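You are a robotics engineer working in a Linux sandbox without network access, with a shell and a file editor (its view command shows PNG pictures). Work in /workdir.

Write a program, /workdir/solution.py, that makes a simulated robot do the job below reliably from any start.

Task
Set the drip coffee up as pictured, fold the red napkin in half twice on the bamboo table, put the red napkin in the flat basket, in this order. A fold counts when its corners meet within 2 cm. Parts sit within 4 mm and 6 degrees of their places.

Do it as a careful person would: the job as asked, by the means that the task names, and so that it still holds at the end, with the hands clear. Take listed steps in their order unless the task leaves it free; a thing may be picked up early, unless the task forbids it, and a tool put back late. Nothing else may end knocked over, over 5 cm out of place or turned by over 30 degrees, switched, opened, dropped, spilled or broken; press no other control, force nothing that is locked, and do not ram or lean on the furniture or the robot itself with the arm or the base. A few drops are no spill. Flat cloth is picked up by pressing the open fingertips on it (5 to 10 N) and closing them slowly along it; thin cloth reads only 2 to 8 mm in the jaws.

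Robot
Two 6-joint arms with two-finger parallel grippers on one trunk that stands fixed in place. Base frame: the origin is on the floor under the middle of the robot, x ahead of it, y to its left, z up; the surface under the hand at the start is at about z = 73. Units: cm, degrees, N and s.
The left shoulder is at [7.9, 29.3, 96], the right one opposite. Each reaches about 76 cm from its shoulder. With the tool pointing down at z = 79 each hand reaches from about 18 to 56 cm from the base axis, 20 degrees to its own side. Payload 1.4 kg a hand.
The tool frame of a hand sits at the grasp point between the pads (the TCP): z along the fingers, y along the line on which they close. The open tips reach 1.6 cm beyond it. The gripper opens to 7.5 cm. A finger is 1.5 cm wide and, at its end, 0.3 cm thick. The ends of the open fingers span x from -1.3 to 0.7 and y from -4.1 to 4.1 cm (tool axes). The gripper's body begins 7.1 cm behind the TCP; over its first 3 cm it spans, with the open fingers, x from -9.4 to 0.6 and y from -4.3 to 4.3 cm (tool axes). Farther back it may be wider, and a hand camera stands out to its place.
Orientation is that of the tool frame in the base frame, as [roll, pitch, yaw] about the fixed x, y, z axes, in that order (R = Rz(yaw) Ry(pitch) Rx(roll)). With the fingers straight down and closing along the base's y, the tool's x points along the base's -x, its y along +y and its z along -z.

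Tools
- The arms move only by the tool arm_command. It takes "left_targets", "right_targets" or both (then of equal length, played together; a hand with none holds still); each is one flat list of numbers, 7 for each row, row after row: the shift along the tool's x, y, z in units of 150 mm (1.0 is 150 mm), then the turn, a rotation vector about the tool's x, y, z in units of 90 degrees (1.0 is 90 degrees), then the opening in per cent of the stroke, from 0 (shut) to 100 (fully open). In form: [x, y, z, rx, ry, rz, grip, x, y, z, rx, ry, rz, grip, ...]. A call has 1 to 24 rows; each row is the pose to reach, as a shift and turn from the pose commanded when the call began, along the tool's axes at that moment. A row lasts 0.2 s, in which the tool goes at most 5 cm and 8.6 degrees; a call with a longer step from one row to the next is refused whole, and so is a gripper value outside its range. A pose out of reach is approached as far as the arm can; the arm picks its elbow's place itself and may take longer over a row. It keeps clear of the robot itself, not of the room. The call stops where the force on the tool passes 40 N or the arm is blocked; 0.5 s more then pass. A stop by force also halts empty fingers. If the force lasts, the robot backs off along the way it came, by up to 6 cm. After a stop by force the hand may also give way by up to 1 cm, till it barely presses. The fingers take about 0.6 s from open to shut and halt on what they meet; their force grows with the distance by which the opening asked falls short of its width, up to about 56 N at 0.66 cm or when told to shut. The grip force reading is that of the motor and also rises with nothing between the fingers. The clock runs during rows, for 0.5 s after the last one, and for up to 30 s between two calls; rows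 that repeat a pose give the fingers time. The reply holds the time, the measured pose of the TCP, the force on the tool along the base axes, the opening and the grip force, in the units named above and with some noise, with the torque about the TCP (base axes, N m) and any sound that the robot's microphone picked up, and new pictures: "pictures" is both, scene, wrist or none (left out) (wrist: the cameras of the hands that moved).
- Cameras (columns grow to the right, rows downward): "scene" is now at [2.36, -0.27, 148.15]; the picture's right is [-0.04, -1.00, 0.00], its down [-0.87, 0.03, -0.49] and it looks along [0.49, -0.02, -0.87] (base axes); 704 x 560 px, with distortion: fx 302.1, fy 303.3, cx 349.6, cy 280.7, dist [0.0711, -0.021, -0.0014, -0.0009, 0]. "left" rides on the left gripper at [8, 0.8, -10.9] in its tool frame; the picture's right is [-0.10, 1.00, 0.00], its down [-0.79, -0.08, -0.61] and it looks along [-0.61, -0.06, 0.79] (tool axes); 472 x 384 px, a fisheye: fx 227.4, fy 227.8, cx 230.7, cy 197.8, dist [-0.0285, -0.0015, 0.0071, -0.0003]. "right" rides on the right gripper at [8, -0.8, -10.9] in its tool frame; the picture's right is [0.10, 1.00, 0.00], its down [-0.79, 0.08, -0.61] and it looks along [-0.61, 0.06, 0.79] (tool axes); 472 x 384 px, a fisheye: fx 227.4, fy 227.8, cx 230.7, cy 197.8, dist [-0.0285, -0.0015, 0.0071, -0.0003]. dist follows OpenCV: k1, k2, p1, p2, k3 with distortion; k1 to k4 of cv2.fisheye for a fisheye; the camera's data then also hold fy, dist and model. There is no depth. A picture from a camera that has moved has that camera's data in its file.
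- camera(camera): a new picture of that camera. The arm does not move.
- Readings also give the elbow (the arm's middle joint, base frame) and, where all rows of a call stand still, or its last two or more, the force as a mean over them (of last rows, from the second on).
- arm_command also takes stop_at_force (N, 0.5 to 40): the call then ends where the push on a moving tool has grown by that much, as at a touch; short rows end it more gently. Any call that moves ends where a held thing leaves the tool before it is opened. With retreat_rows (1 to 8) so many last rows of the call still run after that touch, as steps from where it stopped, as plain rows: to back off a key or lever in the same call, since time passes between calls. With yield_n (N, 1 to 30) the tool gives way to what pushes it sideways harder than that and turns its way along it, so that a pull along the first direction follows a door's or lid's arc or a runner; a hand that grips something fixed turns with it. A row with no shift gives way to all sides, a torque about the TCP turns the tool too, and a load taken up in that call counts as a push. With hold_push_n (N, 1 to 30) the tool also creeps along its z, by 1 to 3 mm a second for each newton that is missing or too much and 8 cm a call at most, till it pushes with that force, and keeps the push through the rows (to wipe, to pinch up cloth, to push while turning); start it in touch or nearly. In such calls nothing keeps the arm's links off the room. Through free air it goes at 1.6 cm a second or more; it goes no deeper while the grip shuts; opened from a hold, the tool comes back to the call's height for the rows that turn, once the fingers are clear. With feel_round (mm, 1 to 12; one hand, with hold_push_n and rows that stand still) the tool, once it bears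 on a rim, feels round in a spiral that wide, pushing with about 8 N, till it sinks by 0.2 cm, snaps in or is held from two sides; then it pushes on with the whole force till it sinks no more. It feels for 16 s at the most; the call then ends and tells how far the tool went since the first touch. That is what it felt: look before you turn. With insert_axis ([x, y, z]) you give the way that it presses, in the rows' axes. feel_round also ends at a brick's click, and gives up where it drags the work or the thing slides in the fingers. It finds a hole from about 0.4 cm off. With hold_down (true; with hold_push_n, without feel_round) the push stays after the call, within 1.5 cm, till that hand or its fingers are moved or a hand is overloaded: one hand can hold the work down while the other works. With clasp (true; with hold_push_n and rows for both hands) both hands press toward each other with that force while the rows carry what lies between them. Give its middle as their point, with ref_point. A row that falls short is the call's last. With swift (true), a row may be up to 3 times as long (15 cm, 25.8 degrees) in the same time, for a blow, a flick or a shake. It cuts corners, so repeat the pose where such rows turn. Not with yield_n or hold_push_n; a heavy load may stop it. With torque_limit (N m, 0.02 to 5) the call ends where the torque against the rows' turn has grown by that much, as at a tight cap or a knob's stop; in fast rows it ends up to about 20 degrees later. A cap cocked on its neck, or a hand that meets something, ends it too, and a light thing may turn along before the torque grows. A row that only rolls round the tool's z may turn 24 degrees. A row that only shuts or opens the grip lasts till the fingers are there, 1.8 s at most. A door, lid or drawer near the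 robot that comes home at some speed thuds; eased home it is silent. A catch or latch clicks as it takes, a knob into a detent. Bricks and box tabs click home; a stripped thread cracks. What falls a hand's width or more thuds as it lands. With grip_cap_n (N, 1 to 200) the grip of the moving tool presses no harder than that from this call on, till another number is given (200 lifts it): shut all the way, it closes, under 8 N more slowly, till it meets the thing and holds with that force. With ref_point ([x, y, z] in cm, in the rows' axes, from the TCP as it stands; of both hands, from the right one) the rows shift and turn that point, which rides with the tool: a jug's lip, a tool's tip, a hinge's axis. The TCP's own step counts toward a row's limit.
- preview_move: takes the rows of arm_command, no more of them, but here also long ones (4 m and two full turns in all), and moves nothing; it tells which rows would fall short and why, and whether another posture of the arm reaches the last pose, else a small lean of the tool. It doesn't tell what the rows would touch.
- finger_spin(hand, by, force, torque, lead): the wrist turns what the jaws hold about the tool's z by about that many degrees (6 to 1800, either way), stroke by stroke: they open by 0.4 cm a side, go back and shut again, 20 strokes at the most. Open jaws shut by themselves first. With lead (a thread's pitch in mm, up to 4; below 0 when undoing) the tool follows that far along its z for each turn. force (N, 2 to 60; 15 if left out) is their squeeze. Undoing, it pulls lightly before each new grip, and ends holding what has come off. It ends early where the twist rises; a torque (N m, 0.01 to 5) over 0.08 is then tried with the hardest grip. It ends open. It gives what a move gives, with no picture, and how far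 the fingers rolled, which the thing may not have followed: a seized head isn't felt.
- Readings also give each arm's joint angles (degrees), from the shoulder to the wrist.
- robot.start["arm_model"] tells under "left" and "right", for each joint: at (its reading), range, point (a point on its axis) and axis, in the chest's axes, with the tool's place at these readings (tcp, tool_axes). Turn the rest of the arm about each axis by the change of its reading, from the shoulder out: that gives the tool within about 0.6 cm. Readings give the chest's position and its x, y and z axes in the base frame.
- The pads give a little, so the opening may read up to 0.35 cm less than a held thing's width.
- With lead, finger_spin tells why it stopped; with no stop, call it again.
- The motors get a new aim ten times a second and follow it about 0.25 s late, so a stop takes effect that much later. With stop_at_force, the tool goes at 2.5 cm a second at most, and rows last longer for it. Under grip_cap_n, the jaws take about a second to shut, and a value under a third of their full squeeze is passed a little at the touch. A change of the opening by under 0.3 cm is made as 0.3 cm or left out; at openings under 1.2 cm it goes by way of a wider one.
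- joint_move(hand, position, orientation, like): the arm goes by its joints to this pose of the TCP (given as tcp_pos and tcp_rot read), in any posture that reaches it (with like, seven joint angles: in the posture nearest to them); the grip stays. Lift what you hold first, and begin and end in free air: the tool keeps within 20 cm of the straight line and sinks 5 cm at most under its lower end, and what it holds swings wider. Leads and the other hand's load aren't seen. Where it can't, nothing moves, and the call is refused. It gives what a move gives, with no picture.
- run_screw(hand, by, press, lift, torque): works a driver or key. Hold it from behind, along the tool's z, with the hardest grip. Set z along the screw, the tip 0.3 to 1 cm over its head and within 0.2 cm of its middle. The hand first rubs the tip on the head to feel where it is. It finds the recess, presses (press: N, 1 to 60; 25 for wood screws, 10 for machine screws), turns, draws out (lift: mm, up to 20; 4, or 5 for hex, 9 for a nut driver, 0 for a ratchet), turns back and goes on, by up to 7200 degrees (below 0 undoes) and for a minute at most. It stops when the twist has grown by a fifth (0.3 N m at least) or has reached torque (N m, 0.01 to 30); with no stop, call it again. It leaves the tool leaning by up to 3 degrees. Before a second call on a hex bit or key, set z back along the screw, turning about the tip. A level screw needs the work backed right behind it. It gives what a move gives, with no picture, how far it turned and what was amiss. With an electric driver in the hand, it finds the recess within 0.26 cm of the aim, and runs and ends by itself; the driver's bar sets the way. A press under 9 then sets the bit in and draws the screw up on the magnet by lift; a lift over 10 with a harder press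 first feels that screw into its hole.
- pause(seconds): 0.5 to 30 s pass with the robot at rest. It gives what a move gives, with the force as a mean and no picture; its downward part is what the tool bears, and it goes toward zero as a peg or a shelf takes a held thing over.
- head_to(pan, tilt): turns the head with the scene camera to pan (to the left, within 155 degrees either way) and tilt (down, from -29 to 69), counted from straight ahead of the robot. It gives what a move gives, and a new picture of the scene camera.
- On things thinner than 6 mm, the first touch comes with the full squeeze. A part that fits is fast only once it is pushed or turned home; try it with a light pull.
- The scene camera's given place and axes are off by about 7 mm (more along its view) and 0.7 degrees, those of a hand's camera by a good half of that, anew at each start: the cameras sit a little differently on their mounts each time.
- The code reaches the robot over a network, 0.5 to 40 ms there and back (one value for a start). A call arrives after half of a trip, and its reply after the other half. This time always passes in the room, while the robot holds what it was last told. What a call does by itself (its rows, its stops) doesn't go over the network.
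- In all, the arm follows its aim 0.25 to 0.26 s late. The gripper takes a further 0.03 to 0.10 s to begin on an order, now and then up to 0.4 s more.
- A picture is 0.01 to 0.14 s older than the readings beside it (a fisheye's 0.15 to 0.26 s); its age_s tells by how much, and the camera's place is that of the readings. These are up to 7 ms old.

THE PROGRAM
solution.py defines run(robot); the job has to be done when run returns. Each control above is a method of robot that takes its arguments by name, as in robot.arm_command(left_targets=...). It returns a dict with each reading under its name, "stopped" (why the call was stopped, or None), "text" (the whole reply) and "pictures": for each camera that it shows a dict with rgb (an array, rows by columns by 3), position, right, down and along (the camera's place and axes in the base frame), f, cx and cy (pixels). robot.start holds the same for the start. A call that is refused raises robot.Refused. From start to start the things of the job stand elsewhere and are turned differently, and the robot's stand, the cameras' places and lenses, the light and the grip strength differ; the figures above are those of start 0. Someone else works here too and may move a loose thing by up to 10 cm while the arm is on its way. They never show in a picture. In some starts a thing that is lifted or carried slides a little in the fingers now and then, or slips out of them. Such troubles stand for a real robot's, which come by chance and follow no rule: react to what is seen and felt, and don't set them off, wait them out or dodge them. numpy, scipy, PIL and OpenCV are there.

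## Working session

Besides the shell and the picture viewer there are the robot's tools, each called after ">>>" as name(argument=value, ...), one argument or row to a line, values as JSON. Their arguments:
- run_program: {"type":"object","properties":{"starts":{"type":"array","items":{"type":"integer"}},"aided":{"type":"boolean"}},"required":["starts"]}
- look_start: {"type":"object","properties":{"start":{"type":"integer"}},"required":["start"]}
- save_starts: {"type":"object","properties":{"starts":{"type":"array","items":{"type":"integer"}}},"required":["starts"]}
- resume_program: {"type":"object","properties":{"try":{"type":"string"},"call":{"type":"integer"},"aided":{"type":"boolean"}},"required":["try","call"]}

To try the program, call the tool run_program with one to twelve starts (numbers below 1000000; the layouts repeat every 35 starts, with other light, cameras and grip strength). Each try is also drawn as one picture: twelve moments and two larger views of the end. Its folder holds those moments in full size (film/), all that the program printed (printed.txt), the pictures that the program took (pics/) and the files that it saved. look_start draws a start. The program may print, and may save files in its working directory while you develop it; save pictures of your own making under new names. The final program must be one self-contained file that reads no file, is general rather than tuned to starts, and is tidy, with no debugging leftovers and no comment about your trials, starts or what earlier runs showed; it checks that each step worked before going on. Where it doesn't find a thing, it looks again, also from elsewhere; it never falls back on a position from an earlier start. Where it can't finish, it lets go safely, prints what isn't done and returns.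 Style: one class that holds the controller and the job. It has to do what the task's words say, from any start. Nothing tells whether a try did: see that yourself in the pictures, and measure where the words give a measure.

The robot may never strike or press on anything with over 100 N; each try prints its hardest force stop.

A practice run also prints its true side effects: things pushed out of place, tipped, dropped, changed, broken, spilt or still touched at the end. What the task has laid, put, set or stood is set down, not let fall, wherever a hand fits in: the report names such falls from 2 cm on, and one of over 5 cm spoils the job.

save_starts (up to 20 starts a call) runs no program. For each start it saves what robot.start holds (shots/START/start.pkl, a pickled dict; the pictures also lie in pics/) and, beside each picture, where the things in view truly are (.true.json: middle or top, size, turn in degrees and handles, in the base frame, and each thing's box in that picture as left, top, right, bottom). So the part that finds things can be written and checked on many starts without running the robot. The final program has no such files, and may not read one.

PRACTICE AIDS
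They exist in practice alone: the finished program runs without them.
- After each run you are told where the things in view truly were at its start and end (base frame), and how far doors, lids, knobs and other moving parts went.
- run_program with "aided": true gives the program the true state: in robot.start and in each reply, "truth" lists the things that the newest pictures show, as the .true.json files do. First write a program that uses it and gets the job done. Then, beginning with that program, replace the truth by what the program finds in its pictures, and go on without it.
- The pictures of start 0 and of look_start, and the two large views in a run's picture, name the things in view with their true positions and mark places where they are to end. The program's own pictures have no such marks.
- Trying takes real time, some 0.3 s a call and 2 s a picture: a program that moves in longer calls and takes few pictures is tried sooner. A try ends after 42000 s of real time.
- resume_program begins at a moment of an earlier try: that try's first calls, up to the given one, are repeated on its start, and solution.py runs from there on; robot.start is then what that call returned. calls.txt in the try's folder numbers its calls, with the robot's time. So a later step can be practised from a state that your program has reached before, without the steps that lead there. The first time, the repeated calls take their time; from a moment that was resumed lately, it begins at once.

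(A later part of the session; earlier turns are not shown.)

```bash
cd /workdir; cat src/60_coffee.py src/80_run.py src/45_cloth.py
```

```text
    # ------------------------------------------------------------ the coffee

    def off_seat(self, name, aside=(0, 0, 0)):
        """A part's distance from its place, or from a spot aside of it, level and in height, and its tilt."""
        miss = invert(shift(*aside) @ seat(name, self.poses())) @ self.pose(name)
        return norm(miss[:2, 3]), miss[2, 3], np.degrees(np.arccos(min(miss[2, 2], 1)))

    def sunk(self, name):
        """Whether the press has dipped into the cup, where little of it shows."""
        if name != 'press' or 'phin' not in self.anchor:
            return False
        level, height, _ = self.off_seat(name)
        return level < 1.5 and height < STACKING[name][2] + 0.8

    def between_pads(self, hand, name, x):
        held = invert(self.tool(hand, x)) @ self.pose(name, x)
        return np.array([carry(held, [0, 0, GRIPS[name][1] + 1])[1] / 0.06, held[1, 2] / np.radians(0.7)])

    def holds(self, hand, width):
        return abs(self.reading[hand + '_finger_gap'] - width) < 0.7

    def withdraw(self, hand, rise, **options):
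        """Draws a hand back from a thing: upward, and along the fingers where they lean."""
        start = self.tool(hand)
        back = -start[:3, 2] * [1, 1, 0]
        self.go(hand, shift(*(back * rise * 0.7)) @ shift(z=rise) @ start, speed=1.5, **options)

    def sighted(self, name, hand):
        """Whether a thing is where it is thought to be; if the hand's last picture missed it, it looks from higher up."""
        if name in self.missed:
            self.go(hand, shift(z=6) @ self.tool(hand), speed=2.0, look=True)
        return name not in self.missed

    def grasp(self, name, hand, grip, width, above):
        """Comes down on a thing and closes the fingers on it; grip gives the hand's pose from the thing's."""
        def goal(rise=0.0):
            return shift(z=rise) @ grip(self.pose(name))

        self.park('left' if hand == 'right' else 'right')
        planned = self.pose(name)[:3, 3]
        self.travel(hand, goal(above), gap=opening(width), look=True)
        if not self.sighted(name, hand) or norm(self.pose(name)[:3, 3] - planned) > 1.5:
            raise RuntimeError(f'the {name} has been moved')
        self.go(hand, goal(above), goal(0.3), speed=1.5, look=True)
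        for _ in range(5):
            if (abs(goal() - self.tool(hand))[:3, 3] < [0.2, 0.2, 0.3]).all():
                break
            self.nudge(hand, goal(), look=True)
        if norm((goal() - self.tool(hand))[:3, 3]) > 0.7:
            raise RuntimeError(f'the {name} is not between the fingers')
        self.fingers(hand, width + 0.5, 2, grip_cap_n=GRIP_FORCE)
        self.fingers(hand, 0, 1, grip_cap_n=GRIP_FORCE)
        if not self.holds(hand, width):
            raise RuntimeError(f'the fingers missed the {name}')

    def take(self, name, hand, lean, yaw):
        """Grips a part and lifts it a little."""
        width, height = GRIPS[name]
        self.grasp(name, hand, lambda pose: grip_pose(name, pose[:3, 3], yaw, lean), width, HEIGHTS[name] - height + 3)
        self.origin = self.pose(name)[:3, 3], yaw
        self.forget(name, 1, [0.15, 0.15, 0.03, 1.5, 1.5, 0])
        self.learn(lambda x: self.between_pads(hand, name, x), hand, name)
        self.hand_over(name, hand)
        self.go(hand, shift(z=2) @ self.tool(hand), speed=1.0, look=True)

    def holding_at(self, hand, foot, yaw):
        """The hand's pose that has the held part upright at foot."""
        back = invert(self.load(hand)[1])
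        return shift(*foot) @ turn(2, yaw + 90 - heading(back[:2, 1])) @ back

    def let_go(self, name, hand, rest):
        """Opens the fingers on a part that should come to rest at the given pose, and looks at it."""
        self.fingers(hand, GRIPS[name][0] + 0.5, 3)
        self.put(name, rest, [0.12, 0.12, 0.1, 1.5, 1.5, 0])
        self.missed.discard(name)
        self.fingers(hand, min(GRIPS[name][0] + 1.3, STROKE), 2, look=True)
        self.withdraw(hand, HEIGHTS[name] - GRIPS[name][1] + 2, look=True)

    def set_down(self, name, hand, yaw):
        """Brings the held part over its place, lowers it in and lets go.

        The hand's camera tells least how far away the part is, so further tries aim a little nearer and farther.
        """
        depth, aside = STACKING[name][2], np.zeros(3)

        def over(rise):
            return self.holding_at(hand, seat(name, self.poses())[:3, 3] + aside + [0, 0, rise], yaw)

        def step(rise, wiggle=0.0):
            for support in supports(name):
                self.loosen(support, 0.02 + wiggle / 5, 0.15)
            self.nudge(hand, over(rise), wiggle, look=True)
            return self.off_seat(name, aside)[:2]

        self.travel(hand, over(depth + 2), supports(name), speed=2.0, look=True)
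        if 'server' in self.missed:
            self.survey()
            self.travel(hand, over(depth + 2), supports(name), speed=2.0, look=True)
        for attempt, farther in enumerate((0, -0.2, 0.2, 0, -0.4, 0.4)):
            aside = farther * turn(2, yaw)[:3, 0]
            level, height, _ = self.off_seat(name, aside)
            for _ in range(7):
                if level < 0.1 and depth + 0.15 < height < depth + 1.0:
                    break
                level, height = step(max(depth + 0.6, height - 0.7))
            stalls = 0
            while height > (0.5 if name == 'press' else 0.15) and stalls < (1 if height < 0.3 else 3):
                before = height
                level, height = step(max(height - 0.9, -0.2), (0.2 + 0.04 * attempt) * stalls)
                stalls += height > before - 0.12
            if height < max(0.35, depth / 4):
                break
            self.go(hand, shift(z=max(depth + 1 - height, 0.8)) @ self.tool(hand), speed=0.7, look=True)
        else:
            raise RuntimeError(f'the {name} does not go into its place')
        self.let_go(name, hand, seat(name, self.poses()))

    def stand(self, name, hand, foot, yaw):
        """Stands a held part on a free spot."""
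        self.travel(hand, self.holding_at(hand, foot + [0, 0, 1.5], yaw), speed=2.0, look=True)
        for _ in range(5):
            if self.pose(name)[2, 3] > foot[2] + 0.15:
                self.nudge(hand, self.holding_at(hand, foot, yaw), look=True)
        self.let_go(name, hand, shift(*self.pose(name)[:2, 3], foot[2]))

    def set_aside(self, name):
        foot, hand, lean, yaw_up, yaw_down = plan_aside(name, self.poses(), self.cloth, self.edge)
        self.take(name, hand, lean, yaw_up)
        self.stand(name, hand, foot, yaw_down)

    def slide_server(self, way, hand, width, grip):
        """Grips a ring of the empty server and slides it over the table."""
        self.grasp('server', hand, lambda pose: pose @ grip, width, 4)
        self.put('server', way[-1], [0.8, 0.8, 0.02, 0.1, 0.1, 5])
        self.go(hand, *(pose @ grip for pose in way[1:]), speed=0.7)
        self.fingers(hand, opening(width))
        self.withdraw(hand, 4, look=True)
        self.survey()

    def make_room(self):
        """Brings the empty server's rings within easy reach; the part nearest to it may have to give way."""
        for _ in range(3):
            poses = self.poses()
            merit = seating_merit(poses)
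            slide = plan_slide(poses, self.cloth, merit + 0.6 if merit > 0 else 2) if merit < 3.3 else None
            if slide:
                self.slide_server(*slide)
            elif merit > 0:
                return
            else:
                self.set_aside(min(STACKING, key=lambda name: norm((poses[name] - poses['server'])[:3, 3])))
        if seating_merit(self.poses()) < 0:
            raise RuntimeError('the server is out of reach')

    def place(self, name):
        def plan():
            return plan_part(name, self.poses(), seat(name, self.poses())[:3, 3])

        merit, hand, lean, yaw_up, yaw_down = plan()
        if merit < 0:
            self.set_aside(name)
            merit, hand, lean, yaw_up, yaw_down = plan()
        if merit < 0:
            raise RuntimeError(f'there is no room to handle the {name}')
        self.take(name, hand, lean, yaw_up)
        self.set_down(name, hand, yaw_down)
        if not self.sighted(name, hand) or (np.abs(self.off_seat(name)) > [0.4, 0.4, 5]).any():
            raise RuntimeError(f'the {name} does not sit in its place')
        self.placed.append(name)

    # ------------------------------------------------------------ the whole job

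    def release(self):
        """Sets down what the hands hold, and lets go."""
        pinching = [hand for hand in SIDE if self.holds_cloth(hand)]
        if pinching:
            for hand in pinching:
                self.settle(hand)
            drop = min(clearance([self.tool(hand)], 0, self.poses()) for hand in pinching) - 2
            self.glide({hand: [shift(z=-max(drop, 0)) @ self.aim[hand]] for hand in pinching}, speed=1.5)
        for hand in SIDE:
            if self.load(hand):
                name = self.load(hand)[0]
                self.go(hand, shift(z=STACKING[name][2] + 1.5) @ self.tool(hand), speed=1.0)
                self.stand(name, hand, *self.origin)
            elif self.gap[hand] == 0:
                self.fingers(hand, min(self.reading[hand + '_finger_gap'] + 2, STROKE))
                self.withdraw(hand, 3)

    def attempt(self, step, *arguments):
        """Does a step of the job; after a trouble it lets go, looks and tries again. Tells whether it is done."""
        for tries in range(V['tries']):
            try:
                if tries:
                    self.release()
                    for hand in SIDE:
                        self.forget((hand, 'offset'), 1, np.full(6, 0.5))
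                    self.survey()
                step(*arguments)
                return True
            except (RuntimeError, self.robot.Refused) as trouble:
                print(trouble)
        return False

    def begin(self):
        self.find_napkin()
        self.fixtures['card'] = shift(*self.pose('server')[:3, 3]) @ CARD

    def finish(self):
        self.release()
        for hand in sorted(SIDE, key=lambda hand: self.read(hand)[0, 3]):
            self.park(hand)

    def run(self):
        for hand in SIDE:
            self.see_fingers(hand, self.robot.start['pictures'][hand])
        steps = [('finding the things', self.begin), ('making room', self.make_room),
                 *((f'setting up the {name}', self.place, name) for name in STACKING),
                 ('folding the napkin', self.fold), ('putting the napkin in the basket', self.stow)]
        while steps and self.attempt(*steps[0][1:]):
            del steps[0]
        for _ in range(2):
            with contextlib.suppress(RuntimeError, self.robot.Refused):
                self.finish()
        print('Not done: ' + ', '.join(words for words, *_ in steps) if steps else 'Done.')


def run(robot):
    Job(robot).run()


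# ---------------------------------------------------------------- how the hands hold cloth

SQUARE = 30.3


def strains(hand, pose, gap, poses):
    """What speaks against a pose: joint limits, reach and nearby things."""
    farther = shift(*2.5 * outward(hand, pose[:3, 3])) @ pose
    short = norm((links(hand, joints(hand, farther))[-1] - farther)[:3, 3])
    room = min(clearance([pose], gap, poses, ('table', 'basket')),
               clearance([shift(z=z) @ pose for z in (0, 2, 4, 6)], gap, {name: poses[name] for name in STACKING}) - 0.5)
    return np.array([max(6 - leeway(hand, pose), 0) / 2.2 + 2 * short, 1.7 * max(1.5 - room, 0)])


def ease(aims, poses, guesses=None, level=(), fixed=None, gap=0.0, upright=10, onward=(0, 0, 0)):
    """For each hand's spot and yaw, the tool's pose with the least swing, lean and roll that reach it with ease.

    Also returns these tilts. The hands in level keep both fingertips equally high. fixed holds the pose of a hand that stays.
    """
    def unpack(values):
        tilts = {hand: tilt * [1, 1, hand not in level] for hand, tilt in zip(aims, values.reshape(-1, 3))}
        return {hand: tips_pose(spot, yaw + tilts[hand][0], *tilts[hand][1:]) for hand, (spot, yaw) in aims.items()}, tilts

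    def faults(values):
        tools, tilts = unpack(values)
        both = {**(fixed or {}), **tools}
        parts = [[1.7 * max(margin - room_between(both), 0) if len(both) > 1 else 0]]
        for hand, tilt in tilts.items():
            parts += [(tilt - [0, upright, 0]) / ([15, 10, 1] if hand in level else [30, 40, 30]), strains(hand, shift(*onward) @ tools[hand], gap, poses)]
        return np.concatenate(parts)

    margin = 1.8 + 0.15 * max(np.ptp([spot for spot, _ in aims.values()], axis=0).max() - 14, 0)
    starts = [np.ravel([(guesses or {}).get(hand, (0, upright, 0)) for hand in aims]), np.tile([0, 30, 0], len(aims))]
    fits = [least_squares(faults, start + 0.1, x_scale=10, ftol=0.01, max_nfev=15) for start in starts]
    return unpack(min(fits, key=lambda fit: fit.cost).x)


def gathering(pose, way, start, gap, step, follow):
    """The pose and gap of a hand that has gone from one gap to another on cloth that lies toward way.

    It follows by a share of the change, so that the inner finger stays, and rolls to keep the outer one a step lower.
    """
    pivot = shift(*carry(pose, TIPS) + way * gap / 2) @ turn(2, heading(way))
    roll = np.degrees(step / max(start + 0.3, 1.5) - step / max(gap + 0.3, 1.5))
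    return shift(*way * (start - gap) * follow) @ pivot @ turn(1, roll) @ invert(pivot) @ pose, gap


def flat_frame(point, yaw):
    return shift(*point[:2], TABLE) @ turn(2, yaw)


def line_aims(frame, x, z, width, facings):
    """Each hand's spot and yaw for holding the ends of a line, x ahead of its frame and z over it."""
    return {hand: (carry(frame, [x, -SIDE[hand] * width / 2, z]), heading(frame[:2, 0]) + 90 * facing)
            for hand, facing in facings.items()}


def strip_site(poses, edge, limit):
    """Where the first fold's open side is laid, no farther left than limit: a frame with x toward the fold.

    The strip points at the robot, keeps off the other things, and lets the hands finish both folds within easy reach.
    """
    area = np.array([[x, y, 0, 2.5] for x in np.linspace(0, 19, 5) for y in np.linspace(-15, 15, 7)])
    sites = []
    for slant, y in itertools.product(range(10, 31, 4), range(-10, 36)):
        site = flat_frame([0, y], slant - 90)
        site = shift(max(edge + V['margin'], 26) - carry(site, area[:, :3])[:, 0].min()) @ site
        balls = np.column_stack([carry(site, area[:, :3]), area[:, 3]])
        room = min(distance(balls, name, pose) for name, pose in poses.items() if name in RINGS)
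        reaches = [norm(carry(site, spot)[:2] - [6, -30 * SIDE[hand]])
                   for hand, spot in (('left', [4.5, 14, 0]), ('right', [28, 0, 0]), ('right', [3.5, -14, 0]))]
        sites.append((np.sum(np.maximum(np.subtract(reaches, [56, 48, 50]), 0) ** 2) / 10 + slant / 10 + abs(y - 10) / 50
                      + 10 * max(-room, 0) + 5 * max(balls[:, 1].max() - limit, 0), len(sites), site))
    return min(sites)[2]
```

```bash
cd /workdir; cat src/40_plan.py src/20_shapes.py src/35_search.py
```

```text
# ---------------------------------------------------------------- room to move

# The coffee in the card's order: each part's support, its height on it, and how deep it dips in.
STACKING = {'tumbler': ('server', BOARD, 0.7), 'phin': ('tumbler', 7.25, 0.55), 'press': ('phin', 1.95, 4.15),
            'lid': ('phin', 5.4, 0.7), 'pot': ('server', BOARD, 0.7), 'tea': ('server', BOARD, 0.7)}
# How each part is held: its width in the jaws and the height of the fingertips on it.
GRIPS = {'tumbler': (5.5, 5.2), 'phin': (5.4, 3.5), 'press': (1.2, 2.7), 'lid': (1.45, 1.8),
         'pot': (4.1, 2.3), 'tea': (4.6, 2.3)}
PAD = np.array([-0.35, 0, 0.9])
TIPS = np.array([0.2, 0, TIP])
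GRIP_FORCE = 35
LEANS = range(10, 57, 4)
# Flat things as rounded boxes: corner radius, bottom, top and half the straight lengths.
SLABS = {'server': [(2.07, 0, RING_TOP, 6.4, 4.7)], 'basket': [(1.5, 0, 2.4, 8.5, 8.5)],
         'napkin': [(0.1, 0, 0.1, 15, 15)], 'card': [(0.1, 0, 31, 5, 28)], 'table': [(0.1, -30, 0, 200, 200)]}
CARD = shift(8.3) @ turn(1, 28) @ shift(5)  # it leans back, close behind the server
HAND_BALLS = np.array([[x, y, -8.2, 1.3] for x in (-0.6, -4.4, -6.4, -8.4) for y in (-3.9, -2, 0, 2, 3.9)]
                      + [[-4.4, 0, z, 3.3] for z in (-12, -17, -22)]
                      + [[8.7, 0.8, -12.2, 2.3], [8.7, -0.8, -12.2, 2.3], [5, 0, -13, 1.3], [2, 0, -13, 1.3]])
FINGER_BALLS = np.array([[0.7 - r - share * (2 - 2 * r + 0.86 * (TIP - z)), r, z, r] for share in (0, 0.5, 1)
                         for z, r in ((1.4, 0.2), (0, 0.3), (-1.5, 0.45), (-3, 0.75), (-4.5, 1.1), (-6, 1.3))])


def opening(width):
    return min(width + 2.2, STROKE)


def seat(name, poses):
    support, height, _ = STACKING[name]
    return poses[support] @ shift(*SEATS.get(name, (0, 0))[:2], height)


def supports(name):
    return {STACKING[name][0]} | supports(STACKING[name][0]) if name in STACKING else set()


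def grip_pose(name, foot, yaw, lean):
    """The tool's pose for holding a part that stands upright at foot."""
    pose = tool_pose([0, 0, 0], yaw, lean)
    axis, lowest = carry(pose, PAD), carry(pose, [0.5, 0, TIP])
    return shift(*(foot - [axis[0], axis[1], lowest[2] - GRIPS[name][1]])) @ pose


def tips_pose(spot, yaw, lean, roll=0.0):
    """The tool's pose with its fingertips at a spot; a roll tilts it sideways."""
    return shift(*spot) @ turn(2, yaw) @ turn(0, roll) @ turn(1, 180 - lean) @ shift(*-TIPS)


def distance(balls, name, pose):
    """The least distance of balls (x, y, z, radius in the last axis) from a thing."""
    points = carry(invert(pose), balls[..., :3])
    least = np.inf
    for radius, bottom, top, *straight in BODIES.get(name) or SLABS[name]:
        out = norm(np.maximum(abs(points[..., :2]) - (straight or 0), 0), axis=-1) - radius
        up = np.maximum(points[..., 2] - top, bottom - points[..., 2])
        gap = np.hypot(np.maximum(out, 0), np.maximum(up, 0)) + np.minimum(np.maximum(out, up), 0)
        least = min(least, (gap - balls[..., 3]).min())
    return least


def clearance(tools, gap, poses, spared=(), load=None):
    """The least distance of the hand from the things, over the given tool poses.

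    load is a held part's name and pose in the tool. It and the fingers' ends may touch the spared things.
    """
    fingers = np.vstack([(FINGER_BALLS + [0, gap / 2, 0, 0]) * [1, side, 1, 1] for side in (1, -1)])
    ends, body = fingers[fingers[:, 2] > -2], np.vstack([fingers[fingers[:, 2] <= -2], HAND_BALLS])
    if load:
        rim = [[r * np.cos(a), r * np.sin(a), z] for r, bottom, top in BODIES[load[0]] for z in (bottom, top)
               for a in np.arange(10) * np.pi / 5]
        ends = np.vstack([ends, np.column_stack([carry(load[1], rim), np.zeros(len(rim))])])
    balls = np.vstack([body, ends])
    balls = np.array([np.column_stack([carry(tool, balls[:, :3]), balls[:, 3]]) for tool in tools])
    return min(distance(balls[:, :len(body)] if name in spared else balls, name, pose)
               for name, pose in poses.items() if not (load and name == load[0]))


def outward(hand, point):
    """The level direction from a shoulder to a point."""
    way = np.array([point[0] - 6, point[1] + 30 * SIDE[hand], 0])
    return way / norm(way)


def best_yaw(hand, name, foot, lean, poses, spared, rise):
    """The merit and the yaw of the best way to come down on a part's place by rise."""
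    options = [(-np.inf, 0.0)]
    for swing in range(-90, 91, 10):
        yaw = heading(outward(hand, foot)) + swing
        tools = [shift(z=z) @ grip_pose(name, foot, yaw, lean) for z in (0, rise / 2, rise)]
        slack = min(leeway(hand, tools[0]), leeway(hand, tools[2]))
        if slack > 2:
            room = clearance(tools, opening(GRIPS[name][0]), poses, spared)
            merit = min(room, 1.2) * 2 + min(room, 3) * 0.3 + min(slack, 10) / 8 - abs(swing) / 150
            options.append((merit - 10 * (room < 0.4), yaw))
    return max(options)


def plan_part(name, poses, foot, leans=LEANS):
    """The best merit, hand, lean, and yaws for taking a part and setting it at foot; the merit is over 0 if it can be done."""
    others = {other: pose for other, pose in poses.items() if other != name}
    plans = []
    for hand, lean in itertools.product(SIDE, leans):
        down, yaw_down = best_yaw(hand, name, foot, lean, others, supports(name), STACKING[name][2] + 1)
        if down > -5:
            up, yaw_up = best_yaw(hand, name, poses[name][:3, 3], lean, others, supports(name), 4)
            plans.append((min(up, down) + 0.2 * max(up, down) - abs(lean) / 50, hand, lean, yaw_up, yaw_down))
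    return max(plans, default=(-np.inf, None, 0, 0, 0))


def seating_merit(poses):
    """The merit of the hardest place to come down on, when the parts are set up in their order."""
    poses, merits = dict(poses), []
    for name in STACKING:
        del poses[name]
        merits.append(max(best_yaw(hand, name, seat(name, poses)[:3, 3], lean, poses, supports(name), 2)[0]
                          for hand, lean in itertools.product(SIDE, LEANS)))
        poses[name] = seat(name, poses)
    return min(merits)


def free_spots(poses, cloth, edge):
    """Spots on the table within easy reach that keep off the things and the cloth, the roomiest first."""
    spots = np.array(list(itertools.product(np.arange(max(edge + 5, 30), 53, 2), range(-40, 10, 2), [TABLE])))
    rooms = [min(norm(cloth - spot, axis=1).min(), distance(np.append(spot, 5), 'server', poses['server']),
                 *(distance(np.append(spot, 0), name, pose) for name, pose in poses.items() if name in RINGS)) for spot in spots]
    return [spots[i] for i in np.argsort(rooms)[::-1] if rooms[i] > 4.5]


def plan_aside(name, poses, cloth, edge):
    """A free spot for a part, and the hand, lean and yaws for bringing it there."""
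    others = {other: pose for other, pose in poses.items() if other != name}
    for foot in free_spots(others, cloth, edge)[:5]:
        merit, *plan = plan_part(name, poses, foot, range(-22, 57, 8))
        if merit > 0:
            return foot, *plan
    raise RuntimeError(f'there is no room to handle the {name}')


def ring_grip(way, poses):
    """The merit, hand, width and pose in the server's frame of the best grip round a ring for sliding it along way."""
    grips = [(-np.inf,)]
    for (x, y, radius), hand, lean, swing in itertools.product(SEATS.values(), SIDE, range(16, 53, 6), range(-80, 81, 10)):
        foot, width = carry(way[0], [x, y, BOARD + 0.1]), 2 * (radius + RING_WALL)
        grip = invert(way[0]) @ tips_pose(foot, heading(outward(hand, foot)) + swing, lean)
        slack = min(leeway(hand, pose @ grip) for pose in way[::2])
        if slack > 3:
            room = clearance([pose @ grip for pose in way], opening(width), poses, ['server'])
            grips.append((min(room, 1.2) - 0.7 - 10 * (room < 0.7) + min(slack, 10) / 20 - lean / 200, hand, width, grip))
    return max(grips, key=lambda grip: grip[0])


def plan_slide(poses, cloth, wanted):
    """A short way for the empty server to where its seating merit is over wanted, and a grip for it; or None."""
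    outline = np.array([[x, y, 1] for x in np.linspace(-6.4, 6.4, 7) for y in np.linspace(-4.7, 4.7, 4)])
    others, ways = {name: pose for name, pose in poses.items() if name not in ('server', 'table')}, []
    for x, y, angle in itertools.product(range(-8, 1), range(-6, 7, 3), range(-78, 79, 13)):
        way = [shift(x * share, y * share) @ poses['server'] @ turn(2, angle * share) for share in np.linspace(0, 1, 5)]
        balls = np.array([np.column_stack([carry(pose, outline), np.full(len(outline), 2.07)]) for pose in way])
        if all(distance(balls[1:], name, pose) > min(1.0, distance(balls[0], name, pose)) for name, pose in others.items()) \
                and distance(np.column_stack([cloth, np.ones(len(cloth))]), 'server', way[-1]) > 0:
            big, pot, tea = (norm(carry(way[-1], [*ring[:2], 0])[:2] - [6, -30]) for ring in SEATS.values())
            effort = 0.4 * np.hypot(x, y) + abs(angle) / 15 + 3 * (np.hypot(x, y) > 4.5 or abs(angle) > 30)
            ways.append((max(2 * max(pot + 1, tea - 1) - big, 64) + effort, len(ways), way))
    for _, _, way in sorted(ways)[:6]:
        if seating_merit({**poses, 'server': way[-1]}) > wanted:
            merit, *grip = ring_grip(way, poses)
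            if merit > 0:
                return way, *grip
    return None


def steps_between(start, end, stride, angle):
    change = untwist(invert(start) @ end)
    return int(np.ceil(max(norm(change[:3]) / stride, norm(change[3:]) / angle, 1e-6)))


def plan_route(hand, hands, goal, gap, poses, spared=(), load=None):
    """Waypoints that rise, cross and come down, as low as the things allow; and their clearance."""
    def raised(pose, height, back):
        low, out = pose[2, 3], outward(hand, pose[:3, 3])
        pose = shift(*-back * out) @ shift(z=max(height - low, 0)) @ pose
        for _ in range(20):
            q = joints(hand, pose)
            step = (float(body_room(hand, q) < 2.5) - (q[2] < 30)) * out - [0, 0, q[3] > 85 and pose[2, 3] > low + 1]
            if not step.any():
                break
            pose = shift(*step) @ pose
        return pose

    def apart(tools):
        return min(room_between({**hands, hand: tool}) for tool in tools)

    start = hands[hand]
    wanted = min(2.5, clearance([start, goal], gap, poses, spared, load) - 0.1)
    lowest, routes = max(start[2, 3], goal[2, 3]), []
    for height, (back, aside) in itertools.product(np.arange(lowest, max(lowest + 5, 103), 2), ((0, 0), (5, 0), (10, 0), (0, 10))):
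        way = [start, raised(start, height, 0), raised(shift(y=-aside * SIDE[hand]) @ goal, height, back), goal]
        if back or aside:
            way.insert(3, raised(goal, min(height, goal[2, 3] + 4), 0))
        tools = [blend(a, b, share) for a, b in zip(way, way[1:])
                 for share in np.linspace(0, 1, steps_between(a, b, 1.5, 6) + 1)[1:]]
        over = [tool for tool in tools if min(norm((tool - end)[:2, 3]) for end in (start, goal)) > 1.5]
        room = min(clearance(tools, gap, poses, spared, load) - wanted,
                   clearance(over, gap, poses, (), load) - min(wanted, 1.5) if over else 0)
        room += min(0, min(leeway(hand, tool) for tool in tools) - 0.5)
        room += min(0, apart(tools[::2]) - min(2.5, apart([start, goal]) - 0.2))
        routes.append((room, way[1:]))
        if room >= 0:
            break
    room, way = max(routes, key=lambda route: route[0])
    return way, room + wanted


# ---------------------------------------------------------------- what the things look like

# How an edge shows: its kind, the weights of brightness, blueness and redness, and its half width.
STEP, RIDGE, CONTRAST, LEANING = range(4)
DARK = (STEP, 1.0, 0, 0, 0.06)
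STEEL = (LEANING, 0.5, -1.6, 0.6, 0.08)
GLASS = (STEP, 0, -2.5, 2.5, 0.1)
GLASS_RIM = (RIDGE, 0.3, 1.5, -1.5, 0.25)
GREEN = (LEANING, 0.5, -0.5, 3.0, 0.14)
GREEN_RIM = (RIDGE, 0.3, 0, -2.5, 0.28)
WHITE_RIM = (RIDGE, 0.8, 0.4, 0, 0.25)
SKYLINE = (CONTRAST, 0.8, 0.5, 0.5, 0.08)
GROOVE = (RIDGE, -2.5, 0, 0, 0.3)
WICKER = (STEP, 1.3, 0, 0, 0.15)
ANY = (CONTRAST, 0.8, 1.0, 1.0, 0.08)
PINK = (STEP, 0, -1.5, -1.05, 0.15)
# The slopes of the line of sight between which an edge shows, where they aren't the usual ones.
SLOPES = {GREEN_RIM: (0.2, 1), SKYLINE: (-0.05, 0.2)}

# The rings on the server, as x, y and inner radius in its own frame.
SEATS = {'tumbler': (-3.69, 0.0, 2.55), 'pot': (4.81, 3.6, 2.0), 'tea': (4.81, -3.6, 1.63)}
BOARD, RING_TOP, RING_WALL = 1.2, 1.9, 0.44

# Level edges: look, the half that shows (1 near, -1 far, 0 both), radius, height, and, where they
# aren't zero, the middle and half the straight lengths. Each thing's origin is under its middle.
RINGS = {
    'server': [(DARK, 1, 2.03, 0.0, 0, 0, 6.43, 4.69), (DARK, -1, 2.05, 1.03, 0, 0, 6.4, 4.73)]
    + [(GROOVE, 1, r + RING_WALL, 1.44, x, y) for x, y, r in SEATS.values()]
    + [(GROOVE, -1, r, 1.54, x, y) for x, y, r in SEATS.values()],
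    'basket': [(WICKER, 1, 1.7, 0.16, 0, 0, 8.23, 8.23), (WICKER, -1, 1.45, 2.15, 0, 0, 8.3, 8.3)],
    'phin': [(DARK, 0, 2.44, 6.05), (STEEL, 0, 3.68, 0.81)],
    'tea': [(WHITE_RIM, 0, 2.24, 4.13), (ANY, 1, 1.64, 0.05)],
    'pot': [(GREEN_RIM, 0, 1.94, 4.48), (SKYLINE, -1, 2.0, 4.6), (GREEN, 1, 1.8, -0.05)],
    'lid': [(STEEL, 0, 2.9, 0.73), (DARK, -1, 0.74, 2.91), (DARK, 1, 0.74, 1.65)],
    'press': [(STEEL, 0, 2.29, 0.27)],
    'tumbler': [(GLASS_RIM, 0, 2.64, 7.7), (GLASS, 0, 2.17, 0.73), (GLASS, 1, 2.46, 0.07)],
}
# Side walls: look, then radius and height at the bottom and at the top.
WALLS = {
    'phin': [(ANY, 2.72, 1.4, 2.72, 5.2)],
    'tea': [(ANY, 2.08, 2.2, 2.32, 3.7)],
    'pot': [(GREEN, 1.89, 0.5, 2.02, 4.0)],
    'lid': [(DARK, 0.74, 1.7, 0.74, 2.9)],
    'press': [(ANY, 0.61, 2.8, 0.61, 3.9)],
    'tumbler': [(GLASS, 2.52, 1.0, 2.78, 7.3)],
}
# The open napkin's corners, counter-clockwise from the near left, and how far the hem after each bows out.
CORNERS = np.array([[-15.44, 15.12, 0.15], [-14.91, -15.12, 0.15], [15.45, -15.12, 0.15], [14.9, 15.12, 0.15]])
BOWS = [[-0.39, -0.83, -1.17, -1.25, -1.12, -1.0, -0.96, -1.0, -0.94, -0.69, -0.31],
        [-0.11, -0.21, -0.12, 0.11, 0.39, 0.61, 0.63, 0.46, 0.2, 0.1, 0.02],
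        [-0.03, -0.07, -0.04, 0.2, 0.57, 0.75, 0.7, 0.42, 0.15, 0.06, 0.06],
        [-0.36, -0.68, -0.84, -0.82, -0.64, -0.54, -0.47, -0.5, -0.55, -0.44, -0.24]]
# Rings of known colour: radius, height, brightness, and blueness and redness beyond the table's.
COLOURS = {
    'server': [(2.0, 1.0, 0.4, -0.05, 0.15), (5.5, 1.0, 0.4, -0.03, 0.13)],
    'basket': [(3.0, 0.4, 0.72, -0.05, 0.02), (6.0, 0.4, 0.72, -0.05, 0.02)],
    'phin': [(0.7, 6.0, 0.19, 0.29, -0.06), (1.6, 6.0, 0.19, 0.29, -0.06)],
    'tea': [(0.9, 3.3, 0.73, -0.3, -0.03), (1.4, 3.3, 0.73, -0.22, -0.03)],
    'pot': [(0.8, 3.8, 1.13, 0.23, -0.12), (1.94, 4.4, 0.92, 0.19, -0.14)],
    'lid': [(0.1, 2.5, 0.25, 0.34, -0.13), (2.1, 0.9, 0.7, 0.32, -0.12)],
    'press': [(0.1, 2.0, 0.68, 0.3, -0.11), (1.5, 0.3, 0.7, 0.33, -0.13)],
    'tumbler': [(1.2, 0.8, 0.87, 0.11, -0.07), (1.5, 3.5, 0.9, 0.11, -0.08)],
}
# The room that each part takes, as cylinders: radius, bottom and top.
BODIES = {
    'tumbler': [(2.8, 0, 7.8)],
    'phin': [(2.7, 0, 6.1), (3.7, 0.5, 0.8)],
    'press': [(2.25, 0, 0.2), (0.25, 0, 2.7), (0.6, 2.7, 4.0)],
    'lid': [(2.9, 0, 0.7), (1.8, 0, 1.2), (0.7, 0, 3.1)],
    'pot': [(2.08, 0, 4.6)],
    'tea': [(1.55, 0, 1.5), (2.05, 1.5, 3.0), (2.33, 3.0, 4.2)],
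}
HEIGHTS = {name: max(top for _, _, top in body) for name, body in BODIES.items()}
# A finger's outer edge on the camera's side and its inner edge on the far side, from the pad outward.
FINGER_BACK = np.array([[0.49, 0.33, 1.27], [0.5, 0.5, 0.37], [0.51, 0.64, -0.63], [0.52, 0.91, -1.63],
                        [0.54, 1.34, -2.63], [0.55, 1.74, -3.63], [0.56, 2.15, -4.63]])
FINGER_FACE = np.array([[-0.46, -0.02, 1.37], [-1.59, 0.02, 0.47], [-2.68, 0.08, -0.73], [-3.66, 0.14, -1.93],
                        [-4.7, 0.2, -3.13]])


def table_tint(picture):
    planes = picture['planes'][picture['clear'] > 0]
    wood = planes[(planes[:, 0] > 0.8) & (planes[:, 1] < -0.15) & (planes[:, 1] > -0.5)]
    return np.median(wood, axis=0) * [0, 1, 1] if len(wood) > 500 else np.array([0, -0.33, 0.12])


def likeness(picture, pose, name, offsets):
    """How well a thing's colours match, from 0 to 1, for each of many offsets in the camera's frame."""
    angles = np.arange(6) * np.pi / 3
    spots = np.array([[r * np.cos(a), r * np.sin(a), *rest] for r, *rest in COLOURS[name] for a in angles])
    seen = sample(picture['planes'], project(picture, carry(pose, spots[:, :3]) + offsets[:, None]))
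    miss = (seen - picture['tint'] - spots[:, 3:]) / [0.17, 0.13 if name == 'tea' else 0.06, 0.04]
    return np.exp(-(miss ** 2).sum(-1) / 4).mean(1)


def search_table(picture, camera, name):
    """Likely poses of a thing that stands anywhere on the table, the best match first."""
    step = 0.4 if name in BODIES else 0.8
    yaws = {'server': range(0, 180, 9), 'basket': range(0, 90, 9)}.get(name, [0])
    tile = np.array(list(itertools.product(np.arange(-6, 6, step), np.arange(-6, 6, step), [0])))
    seen, finds = invert(camera), []
    for x, y in itertools.product(range(24, 80, 12), range(-60, 42, 12)):
        colour = likeness(picture, seen @ shift(x, y, TABLE), name, tile @ seen[:3, :3].T)
        grid, colour = tile[colour > 0.2], colour[colour > 0.2]
        for yaw in yaws if len(grid) else []:
            pose = shift(x, y, TABLE) @ turn(2, yaw)
            edges = unhidden_edges(name, {name: pose}, camera[:3, 3])
            edges = edges if name in BODIES else edges[edges[:, 9] == STEP]
            score = colour * match(picture, seen @ pose, edges, grid @ seen[:3, :3].T, 3.5 * step)
            for _ in range(2):
                best = np.argmax(score)
                finds.append((score[best], shift(*grid[best]) @ pose))
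                score[norm(grid - grid[best], axis=1) < 3] = -1
    poses = []
    for score, pose in sorted(finds, key=lambda find: -find[0])[:200]:
        if score > 0.05 and all(norm(pose[:3, 3] - other[:3, 3]) > 2.5 for other in poses):
            poses.append(pose)
    return poses[:4] + [pose @ turn(2, 180) for pose in poses[:4] if name == 'server']


def find_on_table(picture, camera, name):
    """The search's poses, fitted and scored, the best first."""
    def edges_at(pose):
        return unhidden_edges(name, {name: camera @ pose}, camera[:3, 3])

    finds, none = [], np.zeros((1, 3))
    for pose in search_table(picture, camera, name):
        pose = fit_edges(picture, invert(camera) @ pose, np.diag([0.4, 0.4, 0.05, 0.3, 0.3, 4]) ** 2, edges_at)[0]
        score = match(picture, pose, edges_at(pose), none) * likeness(picture, pose, name, none)
        finds.append((score[0], camera @ pose))
    return sorted(finds, key=lambda find: -find[0])


# The spots of the table at which pictures are read for cloth and for the table's edge.
PITCH = 0.2
GRID = np.dstack(np.meshgrid(np.arange(12, 85, PITCH), np.arange(-68, 58, PITCH), TABLE + 0.2, indexing='ij'))


def from_above(picture, camera):
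    """The picture's planes at the grid's spots, with colours beyond the table's, and where they can be seen."""
    pixels = project(picture, carry(invert(camera), GRID))
    return sample(picture['planes'], pixels) - picture['tint'], sample(picture['clear'], pixels) > 0.9


def cloth_spots(picture, camera):
    """The spots that the largest patch of red and white check covers."""
    planes, clear = from_above(picture, camera)
    light, blue, red = np.moveaxis(planes, 2, 0)
    pink = (blue + 0.7 * red > 0.135) & (light + 1.5 * red > 0.35) & clear
    check = cv2.blur((pink & (red > 0.08)).astype(np.float32), (11, 11)) > 0.2
    mask = pink & (cv2.dilate(check.astype(np.uint8), np.ones((13, 13), np.uint8)) > 0)
    count, labels = cv2.connectedComponents(mask.astype(np.uint8))
    return GRID[labels == 1 + np.argmax(np.bincount(labels[mask] - 1, minlength=1))] if count > 1 else GRID[:0, 0]


def cloth_corners(spots, yaw):
    """The corners of a patch, counter-clockwise from the near left as seen along yaw, and its frame."""
    (x, y), _, angle = cv2.minAreaRect(spots[:, :2].astype(np.float32))
    frame = shift(x, y, TABLE) @ turn(2, yaw + (angle - yaw + 45) % 90 - 45)
    return spots[np.argmax(carry(invert(frame), spots)[:, :2] @ np.sign(CORNERS[:, :2]).T, axis=0)], frame


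def table_edge(picture, camera, y):
    """How far ahead the table begins near y."""
    light = np.median(from_above(picture, camera)[0][:, abs(GRID[0, :, 1] - y) < 22, 0], axis=1)[:150]
    return GRID[3 + np.argmax((light[6:] - light[:-6]) * light[6:] ** 2), 0, 0]
```

```bash
cd /workdir/tmp; cat dbg.py; cat f41.py; cat f40.py; cat f43.py; cat seq.py; cat rp.py | head -80
```

```text
# ======== DEBUG WRAPPER (development only)
import pickle, time, sys, traceback, copy
np.set_printoptions(precision=2, suppress=True, linewidth=220)
NM = {'server': 'coffee server', 'basket': 'flat basket', 'phin': 'phin cup', 'tea': 'small tea cup', 'pot': 'milk pot', 'lid': 'phin lid', 'press': 'phin press', 'tumbler': 'small tumbler'}
_fit = fit_edges
SHARES = []
def fit_edges(*a):
    r = _fit(*a); SHARES.append(r[1]); return r
class Dbg(Job):
    def __init__(s, robot):
        s.f = open('out.txt', 'w'); s.pk = open('log.pkl', 'wb'); s.truth = {}; s.n = 0; s.nobs = 0; s.t0 = time.time()
        Job.__init__(s, robot); s.take_truth(robot.start)
    def P(s, *a): print(*a, file=s.f, flush=True)
    def take_truth(s, r):
        for t in r.get('truth') or []: s.truth[t['name']] = t
    def where(s): return '>'.join(f.name for f in traceback.extract_stack() if f.name in Job.__dict__ and f.name not in ('run', 'note', 'play', 'glide', 'attempt', 'place', 'step', 'observe', 'go', 'fold', 'stow', 'glance'))[-60:]
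    def state(s): return copy.deepcopy({k: v for k, v in s.__dict__.items() if k not in ('robot', 'f', 'pk', 'pictures', 'reading')} | {'reading': {k: v for k, v in s.reading.items() if k not in ('pictures', 'text')}})
    def note(s, r):
        s.n += 1; s.take_truth(r); Job.note(s, r)
    def play(s, rows, look=False, **o):
        try: return Job.play(s, rows, look, **o)
        finally: s.report(rows)
    def report(s, rows):
        r = s.reading
        for h in rows:
            s.P('#%d t%.0f w%.0f' % (s.n, r['clock'], time.time() - s.t0), s.where(), h[0], len(rows[h]), s.tool(h)[:3, 3], 'lag', (s.read(h) - s.aim[h])[:3, 3], 'F', r[h + '_force'], 'gap', r[h + '_finger_gap'], r[h + '_finger_force'], (r['stopped'] or ''.join(str(v) for k, v in r.items() if 'out of reach' in k))[:90])
    def see(s, c, name):
        k = len(SHARES); r = Job.see(s, c, name)
        if SHARES[k:]: s.line += ' %s%s%s' % (name[:3], {True: ':', False: '!', None: '?'}[r], '/'.join('%d' % (100 * v) for v in SHARES[k:]))
        return r
    def observe(s, c, p):
        pickle.dump(dict(i=s.nobs, n=s.n, where=s.where(), cam=c, pic={k: v for k, v in p.items() if k != 'rgb'}, png=cv2.imencode('.png', p['rgb'])[1], state=s.state()), s.pk); s.pk.flush()
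        s.line = ''; r = Job.observe(s, c, p); extra = ''
        for name in STACKING:
            if name in s.anchor and name not in s.placed and all(n in s.anchor for n in supports(name)):
                d = s.pose(name)[:3, 3] - seat(name, s.poses())[:3, 3]; extra = ' | %s off %s tilt %.1f' % (name, d, s.off_seat(name)[2])
                sup = STACKING[name][0]
                if NM[name] in s.truth and NM[sup] in s.truth:
                    def mid(n): return carry(s.pose(n), [0, 0, {'server': .95}.get(n) or max(b[2] for b in BODIES[n]) / 2])
                    extra += ' ERR %s ttilt %s' % (mid(name) - mid(sup) - np.subtract(s.truth[NM[name]]['centre'], s.truth[NM[sup]]['centre']), s.truth[NM[name]].get('tilt'))
                break
        s.P('  obs%d' % s.nobs, c[0], s.line, extra); s.nobs += 1
        return r
def run(robot):
    j = Dbg(robot); import builtins
    def pr(*a, **k):
        if 'file' not in k: j.P('>>', *a)
        else: builtins.print(*a, **k)
    globals()['print'] = pr
    try: j.run()
    except (Exception, KeyboardInterrupt):
        j.P(traceback.format_exc()); print(traceback.format_exc()[-100:])
    j.P('END', j.n, time.process_time())
# f41.py RUN...: fold-2 packet length seen by the left wrist at each waypoint vs the outcome
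from seq import *
import re
ims=[];D=[]
for run in sys.argv[1:]:
  for d in sorted(glob.glob('/workdir/runs/'+run+'_*')):
    L=load(d.split('/')[-1]);P=phases(L);F=[e for t,e in P if t=='F2' and not offsets(e)[0]]
    if not F: continue
    E=[e for e in L if 'second_fold' in e['where'] and e['cam']=='left'];i=max(n for n,e in enumerate(E) if e['where'].endswith('open_toward'))
    Cf=offsets(F[-1])[2];pl=[x for t_,x in P if t_=='pinl'][-1];a=offsets(pl)[1];R=turn(2,a)[:3,:3]
    s='';row=[]
    for e in E[i-5:i+2]+[E[-1]]:
        j=job(e);p=j.develop('left',pic(e));C=np.array(e['state']['truth']['red napkin']['own_corners']);tip=carry(j.tool('left'),TIPS)
        fr=flat_frame(C[3],a+180);k=j.spot_corner('left',fr,1,4)
        if k is None: s+='      None      |';row.append([np.nan]*3);continue
        S=(cloth_spots(p,j.eye('left'))-fr[:3,3]-k)@R;B=S[(S[:,1]<-1.5)&(S[:,1]>-4)]
        l=-np.quantile(B[:,0],.004);t=(tip-fr[:3,3]-k)@R;s+=' %5.1f %3.1f %4.1f |'%(t[0],t[2],l);row.append([t[0],t[2],l])
    base=max(Cf[0,0],0);print(run,d[-4:],s,'c1 %4.1f c2 %4.1f'%(Cf[1,0]-base,Cf[2,0]-base));D.append((run,row,Cf[1,0]-base,Cf[2,0]-base))
pickle.dump(D,open('f41.pkl','wb'))
# f40.py RUN...: all fold-2 left pinches: readings, outer cloth, outcome
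from seq import *
import re
ims=[]
for run in sys.argv[1:]:
  for d in sorted(glob.glob('/workdir/runs/'+run+'_*')):
    L=load(d.split('/')[-1]);P=phases(L);F=[e for t,e in P if t=='F2' and not offsets(e)[0]]
    E=[e for e in L if 'second_fold' in e['where'] and e['cam']=='left']
    I=[n for n,e in enumerate(E) if e['where'].endswith('pressed')]
    for i in I:
        if i+2>=len(E): continue
        r=next((n for n in range(i+1,len(E)) if E[n]['where'].endswith('rise')),None)
        if r is None: continue
        e0,e1,e2=E[i],E[r-1],E[r];j0,j1,j2=job(e0),job(e1),job(e2)
        one,a,C0,_=offsets(e0);R=turn(2,a)[:3,:3];way=R[:,0];C2=offsets(e2)[2]
        if not one: continue
        p=j2.develop('left',pic(e2));S=(cloth_spots(p,j2.eye('left'))-carry(j2.tool('left'),TIPS))@R
        p1=j1.develop('left',pic(e1));S1=(cloth_spots(p1,j1.eye('left'))-carry(j1.tool('left'),TIPS))@R
        out=lambda S:np.sum((S[:,0]<-.5)&(S[:,0]>-5)&(abs(S[:,1])<5))*PITCH**2
        lv=lambda j:j.lever('left',way);T=j0.tool('left');T1=j1.tool('left')
        roll=lambda T:np.degrees(T[:3,1][2])*np.sign(T[:3,1]@way)
        res=''
        if i==I[-1] and F: Cf=offsets(F[-1])[2];res='c1 %4.1f,%4.1f c2 %5.1f,%4.1f'%(*Cf[1,:2],*Cf[2,:2])
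        print(run,d[-4:],e0['i'],'s %4.1f,%4.1f'%tuple((C0[1]-C0[2])[:2]),'lean %2.0f'%j0.tilts['left'][1],'sw %3.0f'%j0.tilts['left'][0],'lev %4.1f F %4.1f'%(lv(j0),j0.reading['left_force'][2]),'roll %4.1f>%4.1f'%(roll(T),roll(T1)),'mv %4.1f,%4.1f,%4.1f'%tuple((carry(T1,TIPS)-carry(T,TIPS))@R),'gap %.2f'%j2.reading['left_finger_gap'],'dz %4.1f'%(C2[1,2]-C2[2,2]),'z2 %3.1f'%(C2[2,2]-(carry(j2.tool('left'),TIPS)-carry(T,TIPS))[2]),'out %.1f %.1f'%(out(S1),out(S)),res)
        im=pic(e2)['rgb'][...,::-1];im=cv2.resize(im[115:235,170:303][::-1,::-1],(200,180),interpolation=cv2.INTER_CUBIC)
        im=np.clip(im*1.3,0,255).astype('u1');cv2.putText(im,'%s:%d'%(d[-4:],e0['i']),(3,14),0,.5,(0,255,255),2);ims.append(im)
cv2.imwrite('a.png',mont(ims,9))
# f43.py RUN...: fold-1 strip width seen by each wrist at each waypoint vs the outcome
from seq import *
for hand in SIDE:
 print(hand)
 for run in sys.argv[1:]:
  for d in sorted(glob.glob('/workdir/runs/'+run+'_*')):
    L=load(d.split('/')[-1]);P=phases(L);F1=[e for t,e in P if t=='F1'];F=[e for t,e in P if t in('F2','pre') and not offsets(e)[0]]
    if not F1: continue
    E=[e for e in L if 'first_fold' in e['where'] and e['cam']==hand];i=max(n for n,e in enumerate(E) if e['where'].endswith('open_toward'))
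    one,a,C1,_=offsets(F1[0]);R=turn(2,a)[:3,:3];s='';c=3 if hand=='left' else 2;sg=-1 if hand=='left' else 1
    for e in E[i-4:i+2]:
        j=job(e);p=j.develop(hand,pic(e));C=np.array(e['state']['truth']['red napkin']['own_corners']);tip=carry(j.tool(hand),TIPS)
        fr=flat_frame(C[c],a-90);k=j.spot_corner(hand,fr,SIDE[hand],4)
        if k is None: s+='      None      |';continue
        S=(cloth_spots(p,j.eye(hand))-fr[:3,3]-k)@R;B=S[(S[:,0]*sg>1.5)&(S[:,0]*sg<4)]
        l=-np.quantile(B[:,1],.004);t=(tip-fr[:3,3]-k)@R;s+=' %5.1f %3.1f %4.1f |'%(t[1],t[2],l)
    if hand=='left': r='F1 %4.1f z %3.1f'%(C1[0,1],C1[0,2])+(' F2 %4.1f'%offsets(F[-1])[2][0,1] if F else '')
    else: r='F1 %4.1f'%(C1[1,1]-C1[2,1])+(' F2 %4.1f'%np.subtract(*offsets(F[-1])[2][1:3,1]) if F else '')
    print(run,d[-4:],s,r)
# seq.py RUN [tags]: napkin offsets (relative to corner 3, packet frame) at the end of each phase
from rp import *
def phases(L):
    S=[];last=''
    for e in L:
        t=e['state']['truth'].get('red napkin');w=e['where']
        if not t or t['lies_open']>.9: continue
        if 'survey' in w: tag={'first_fold':'F1','second_fold':'F2','square_up':'SQ','swivel':'SW','draw_into_basket':'END'}.get(last)
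        else:
            last=next((n for n in('first_fold','second_fold','square_up','swivel','draw_into_basket') if n in w),last);tag=None
            if last=='second_fold': tag='opn'+e['cam'][0] if w.endswith('open_toward') else 'pre' if w.endswith('smooth>touch') else 'pin'+e['cam'][0] if w.endswith('pinch>rise') else None
            elif last=='square_up': tag='sqp' if w.endswith('pinch>rise') else 'sqo' if w.endswith('square_up>rise') or w.endswith('open_toward') else None
            elif last=='draw_into_basket': tag='cap' if w.endswith('pinch>rise') else 'cal' if w.endswith('basket>lead') else None
        if not tag: continue
        if S and S[-1][0]==tag: S.pop()
        S.append((tag,e))
    return S
def offsets(e):
    t=e['state']['truth']['red napkin'];C=np.array(t['own_corners']);one=norm(C[0]-C[1])>20
    a=heading(C[3]-C[2]) if one else heading(C.mean(0)-t['centre'])-45;R=turn(2,a)[:3,:3]
    return one,a,(C-C[3])@R,t
if __name__=='__main__':
  for d in sorted(glob.glob('/workdir/runs/'+sys.argv[1]+'*')):
    L=load(d.split('/')[-1]);o=open(d+'/out.txt').read();k=d.split('start')[-1];print(k,o.split('\n')[0][:70],[l[3:50] for l in o.split('\n') if l[:2]=='>>'][:8])
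    for tag,e in phases(L):
        if len(sys.argv)>2 and tag not in sys.argv[2:]: continue
        one,a,C,t=offsets(e);f=lambda v:'%4.1f,%4.1f,%4.1f'%tuple(v)
        if one: print('   %-4s#%d a%3.0f 0-3 %s | 1-2 %s'%(tag,e['i'],a,f(C[0]),f(C[1]-C[2])))
        else: print('   %-4s#%d a%3.0f c0 %s | c1 %s | c2 %s MAX %.1f xy %.1f'%(tag,e['i'],a,f(C[0]),f(C[1]),f(C[2]),norm(C[:,None]-C,axis=2).max(),norm(C[:,None,:2]-C[:,:2],axis=2).max()))
import pickle,cv2,numpy as np,sys,glob,copy
sys.path.insert(0,'/workdir/tmp')
import core as c
from core import *
from mont import mont
from shapefit import drawfit,NM
np.set_printoptions(precision=2,suppress=True,linewidth=170)
def load(run):
    L=[];f=open(glob.glob('/workdir/runs/'+run+'/log.pkl')[0],'rb')
    while True:
        try: L.append(pickle.load(f))
        except Exception: break
    return L
def pic(e): return dict(e['pic'],rgb=cv2.imdecode(e['png'],1))
def job(e):
    j=Job.__new__(Job);j.__dict__.update(copy.deepcopy(e['state']));j.pictures={};return j
def show(j,cam,sc=2,names=None):
    p=j.pictures[cam];P={n:j.pose(n) for n in j.anchor}
    return drawfit(p,p['rgb'],j.eye(cam),P,sc,names)
def crop(j,cam,name,im,sc,half=110,z=3):
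    u=project(j.pictures[cam],carry(invert(j.eye(cam))@j.pose(name),[0,0,z]))
    x,y=int(u[0]*sc),int(u[1]*sc);h=int(half*sc)
    im=cv2.copyMakeBorder(im,h,h,h,h,0);return im[max(y,0):max(y,0)+2*h,max(x,0):max(x,0)+2*h]
if __name__=='__main__':
    L=load(sys.argv[1]);name=sys.argv[2];ims=[];sc=float(sys.argv[3]);half=int(sys.argv[4])
    for a in sys.argv[5:]:
        raw=a.endswith('r');e=L[int(a.rstrip('r'))];j=job(e);j.observe(e['cam'],pic(e))
        im=show(j,e['cam'],sc,['basket'] if raw else None)
        if raw: im=cv2.resize(pic(e)['rgb'][...,::-1],None,fx=sc,fy=sc,interpolation=cv2.INTER_CUBIC)
        if name!='all': im=crop(j,e['cam'],name,im,sc,half)
        im=np.ascontiguousarray(im);cv2.putText(im,a,(5,20),0,.7,(0,255,255),2);ims.append(im)
    cv2.imwrite('/workdir/tmp/a.png',mont(ims,max(1,min(len(ims),1400//ims[0].shape[1]))))
```

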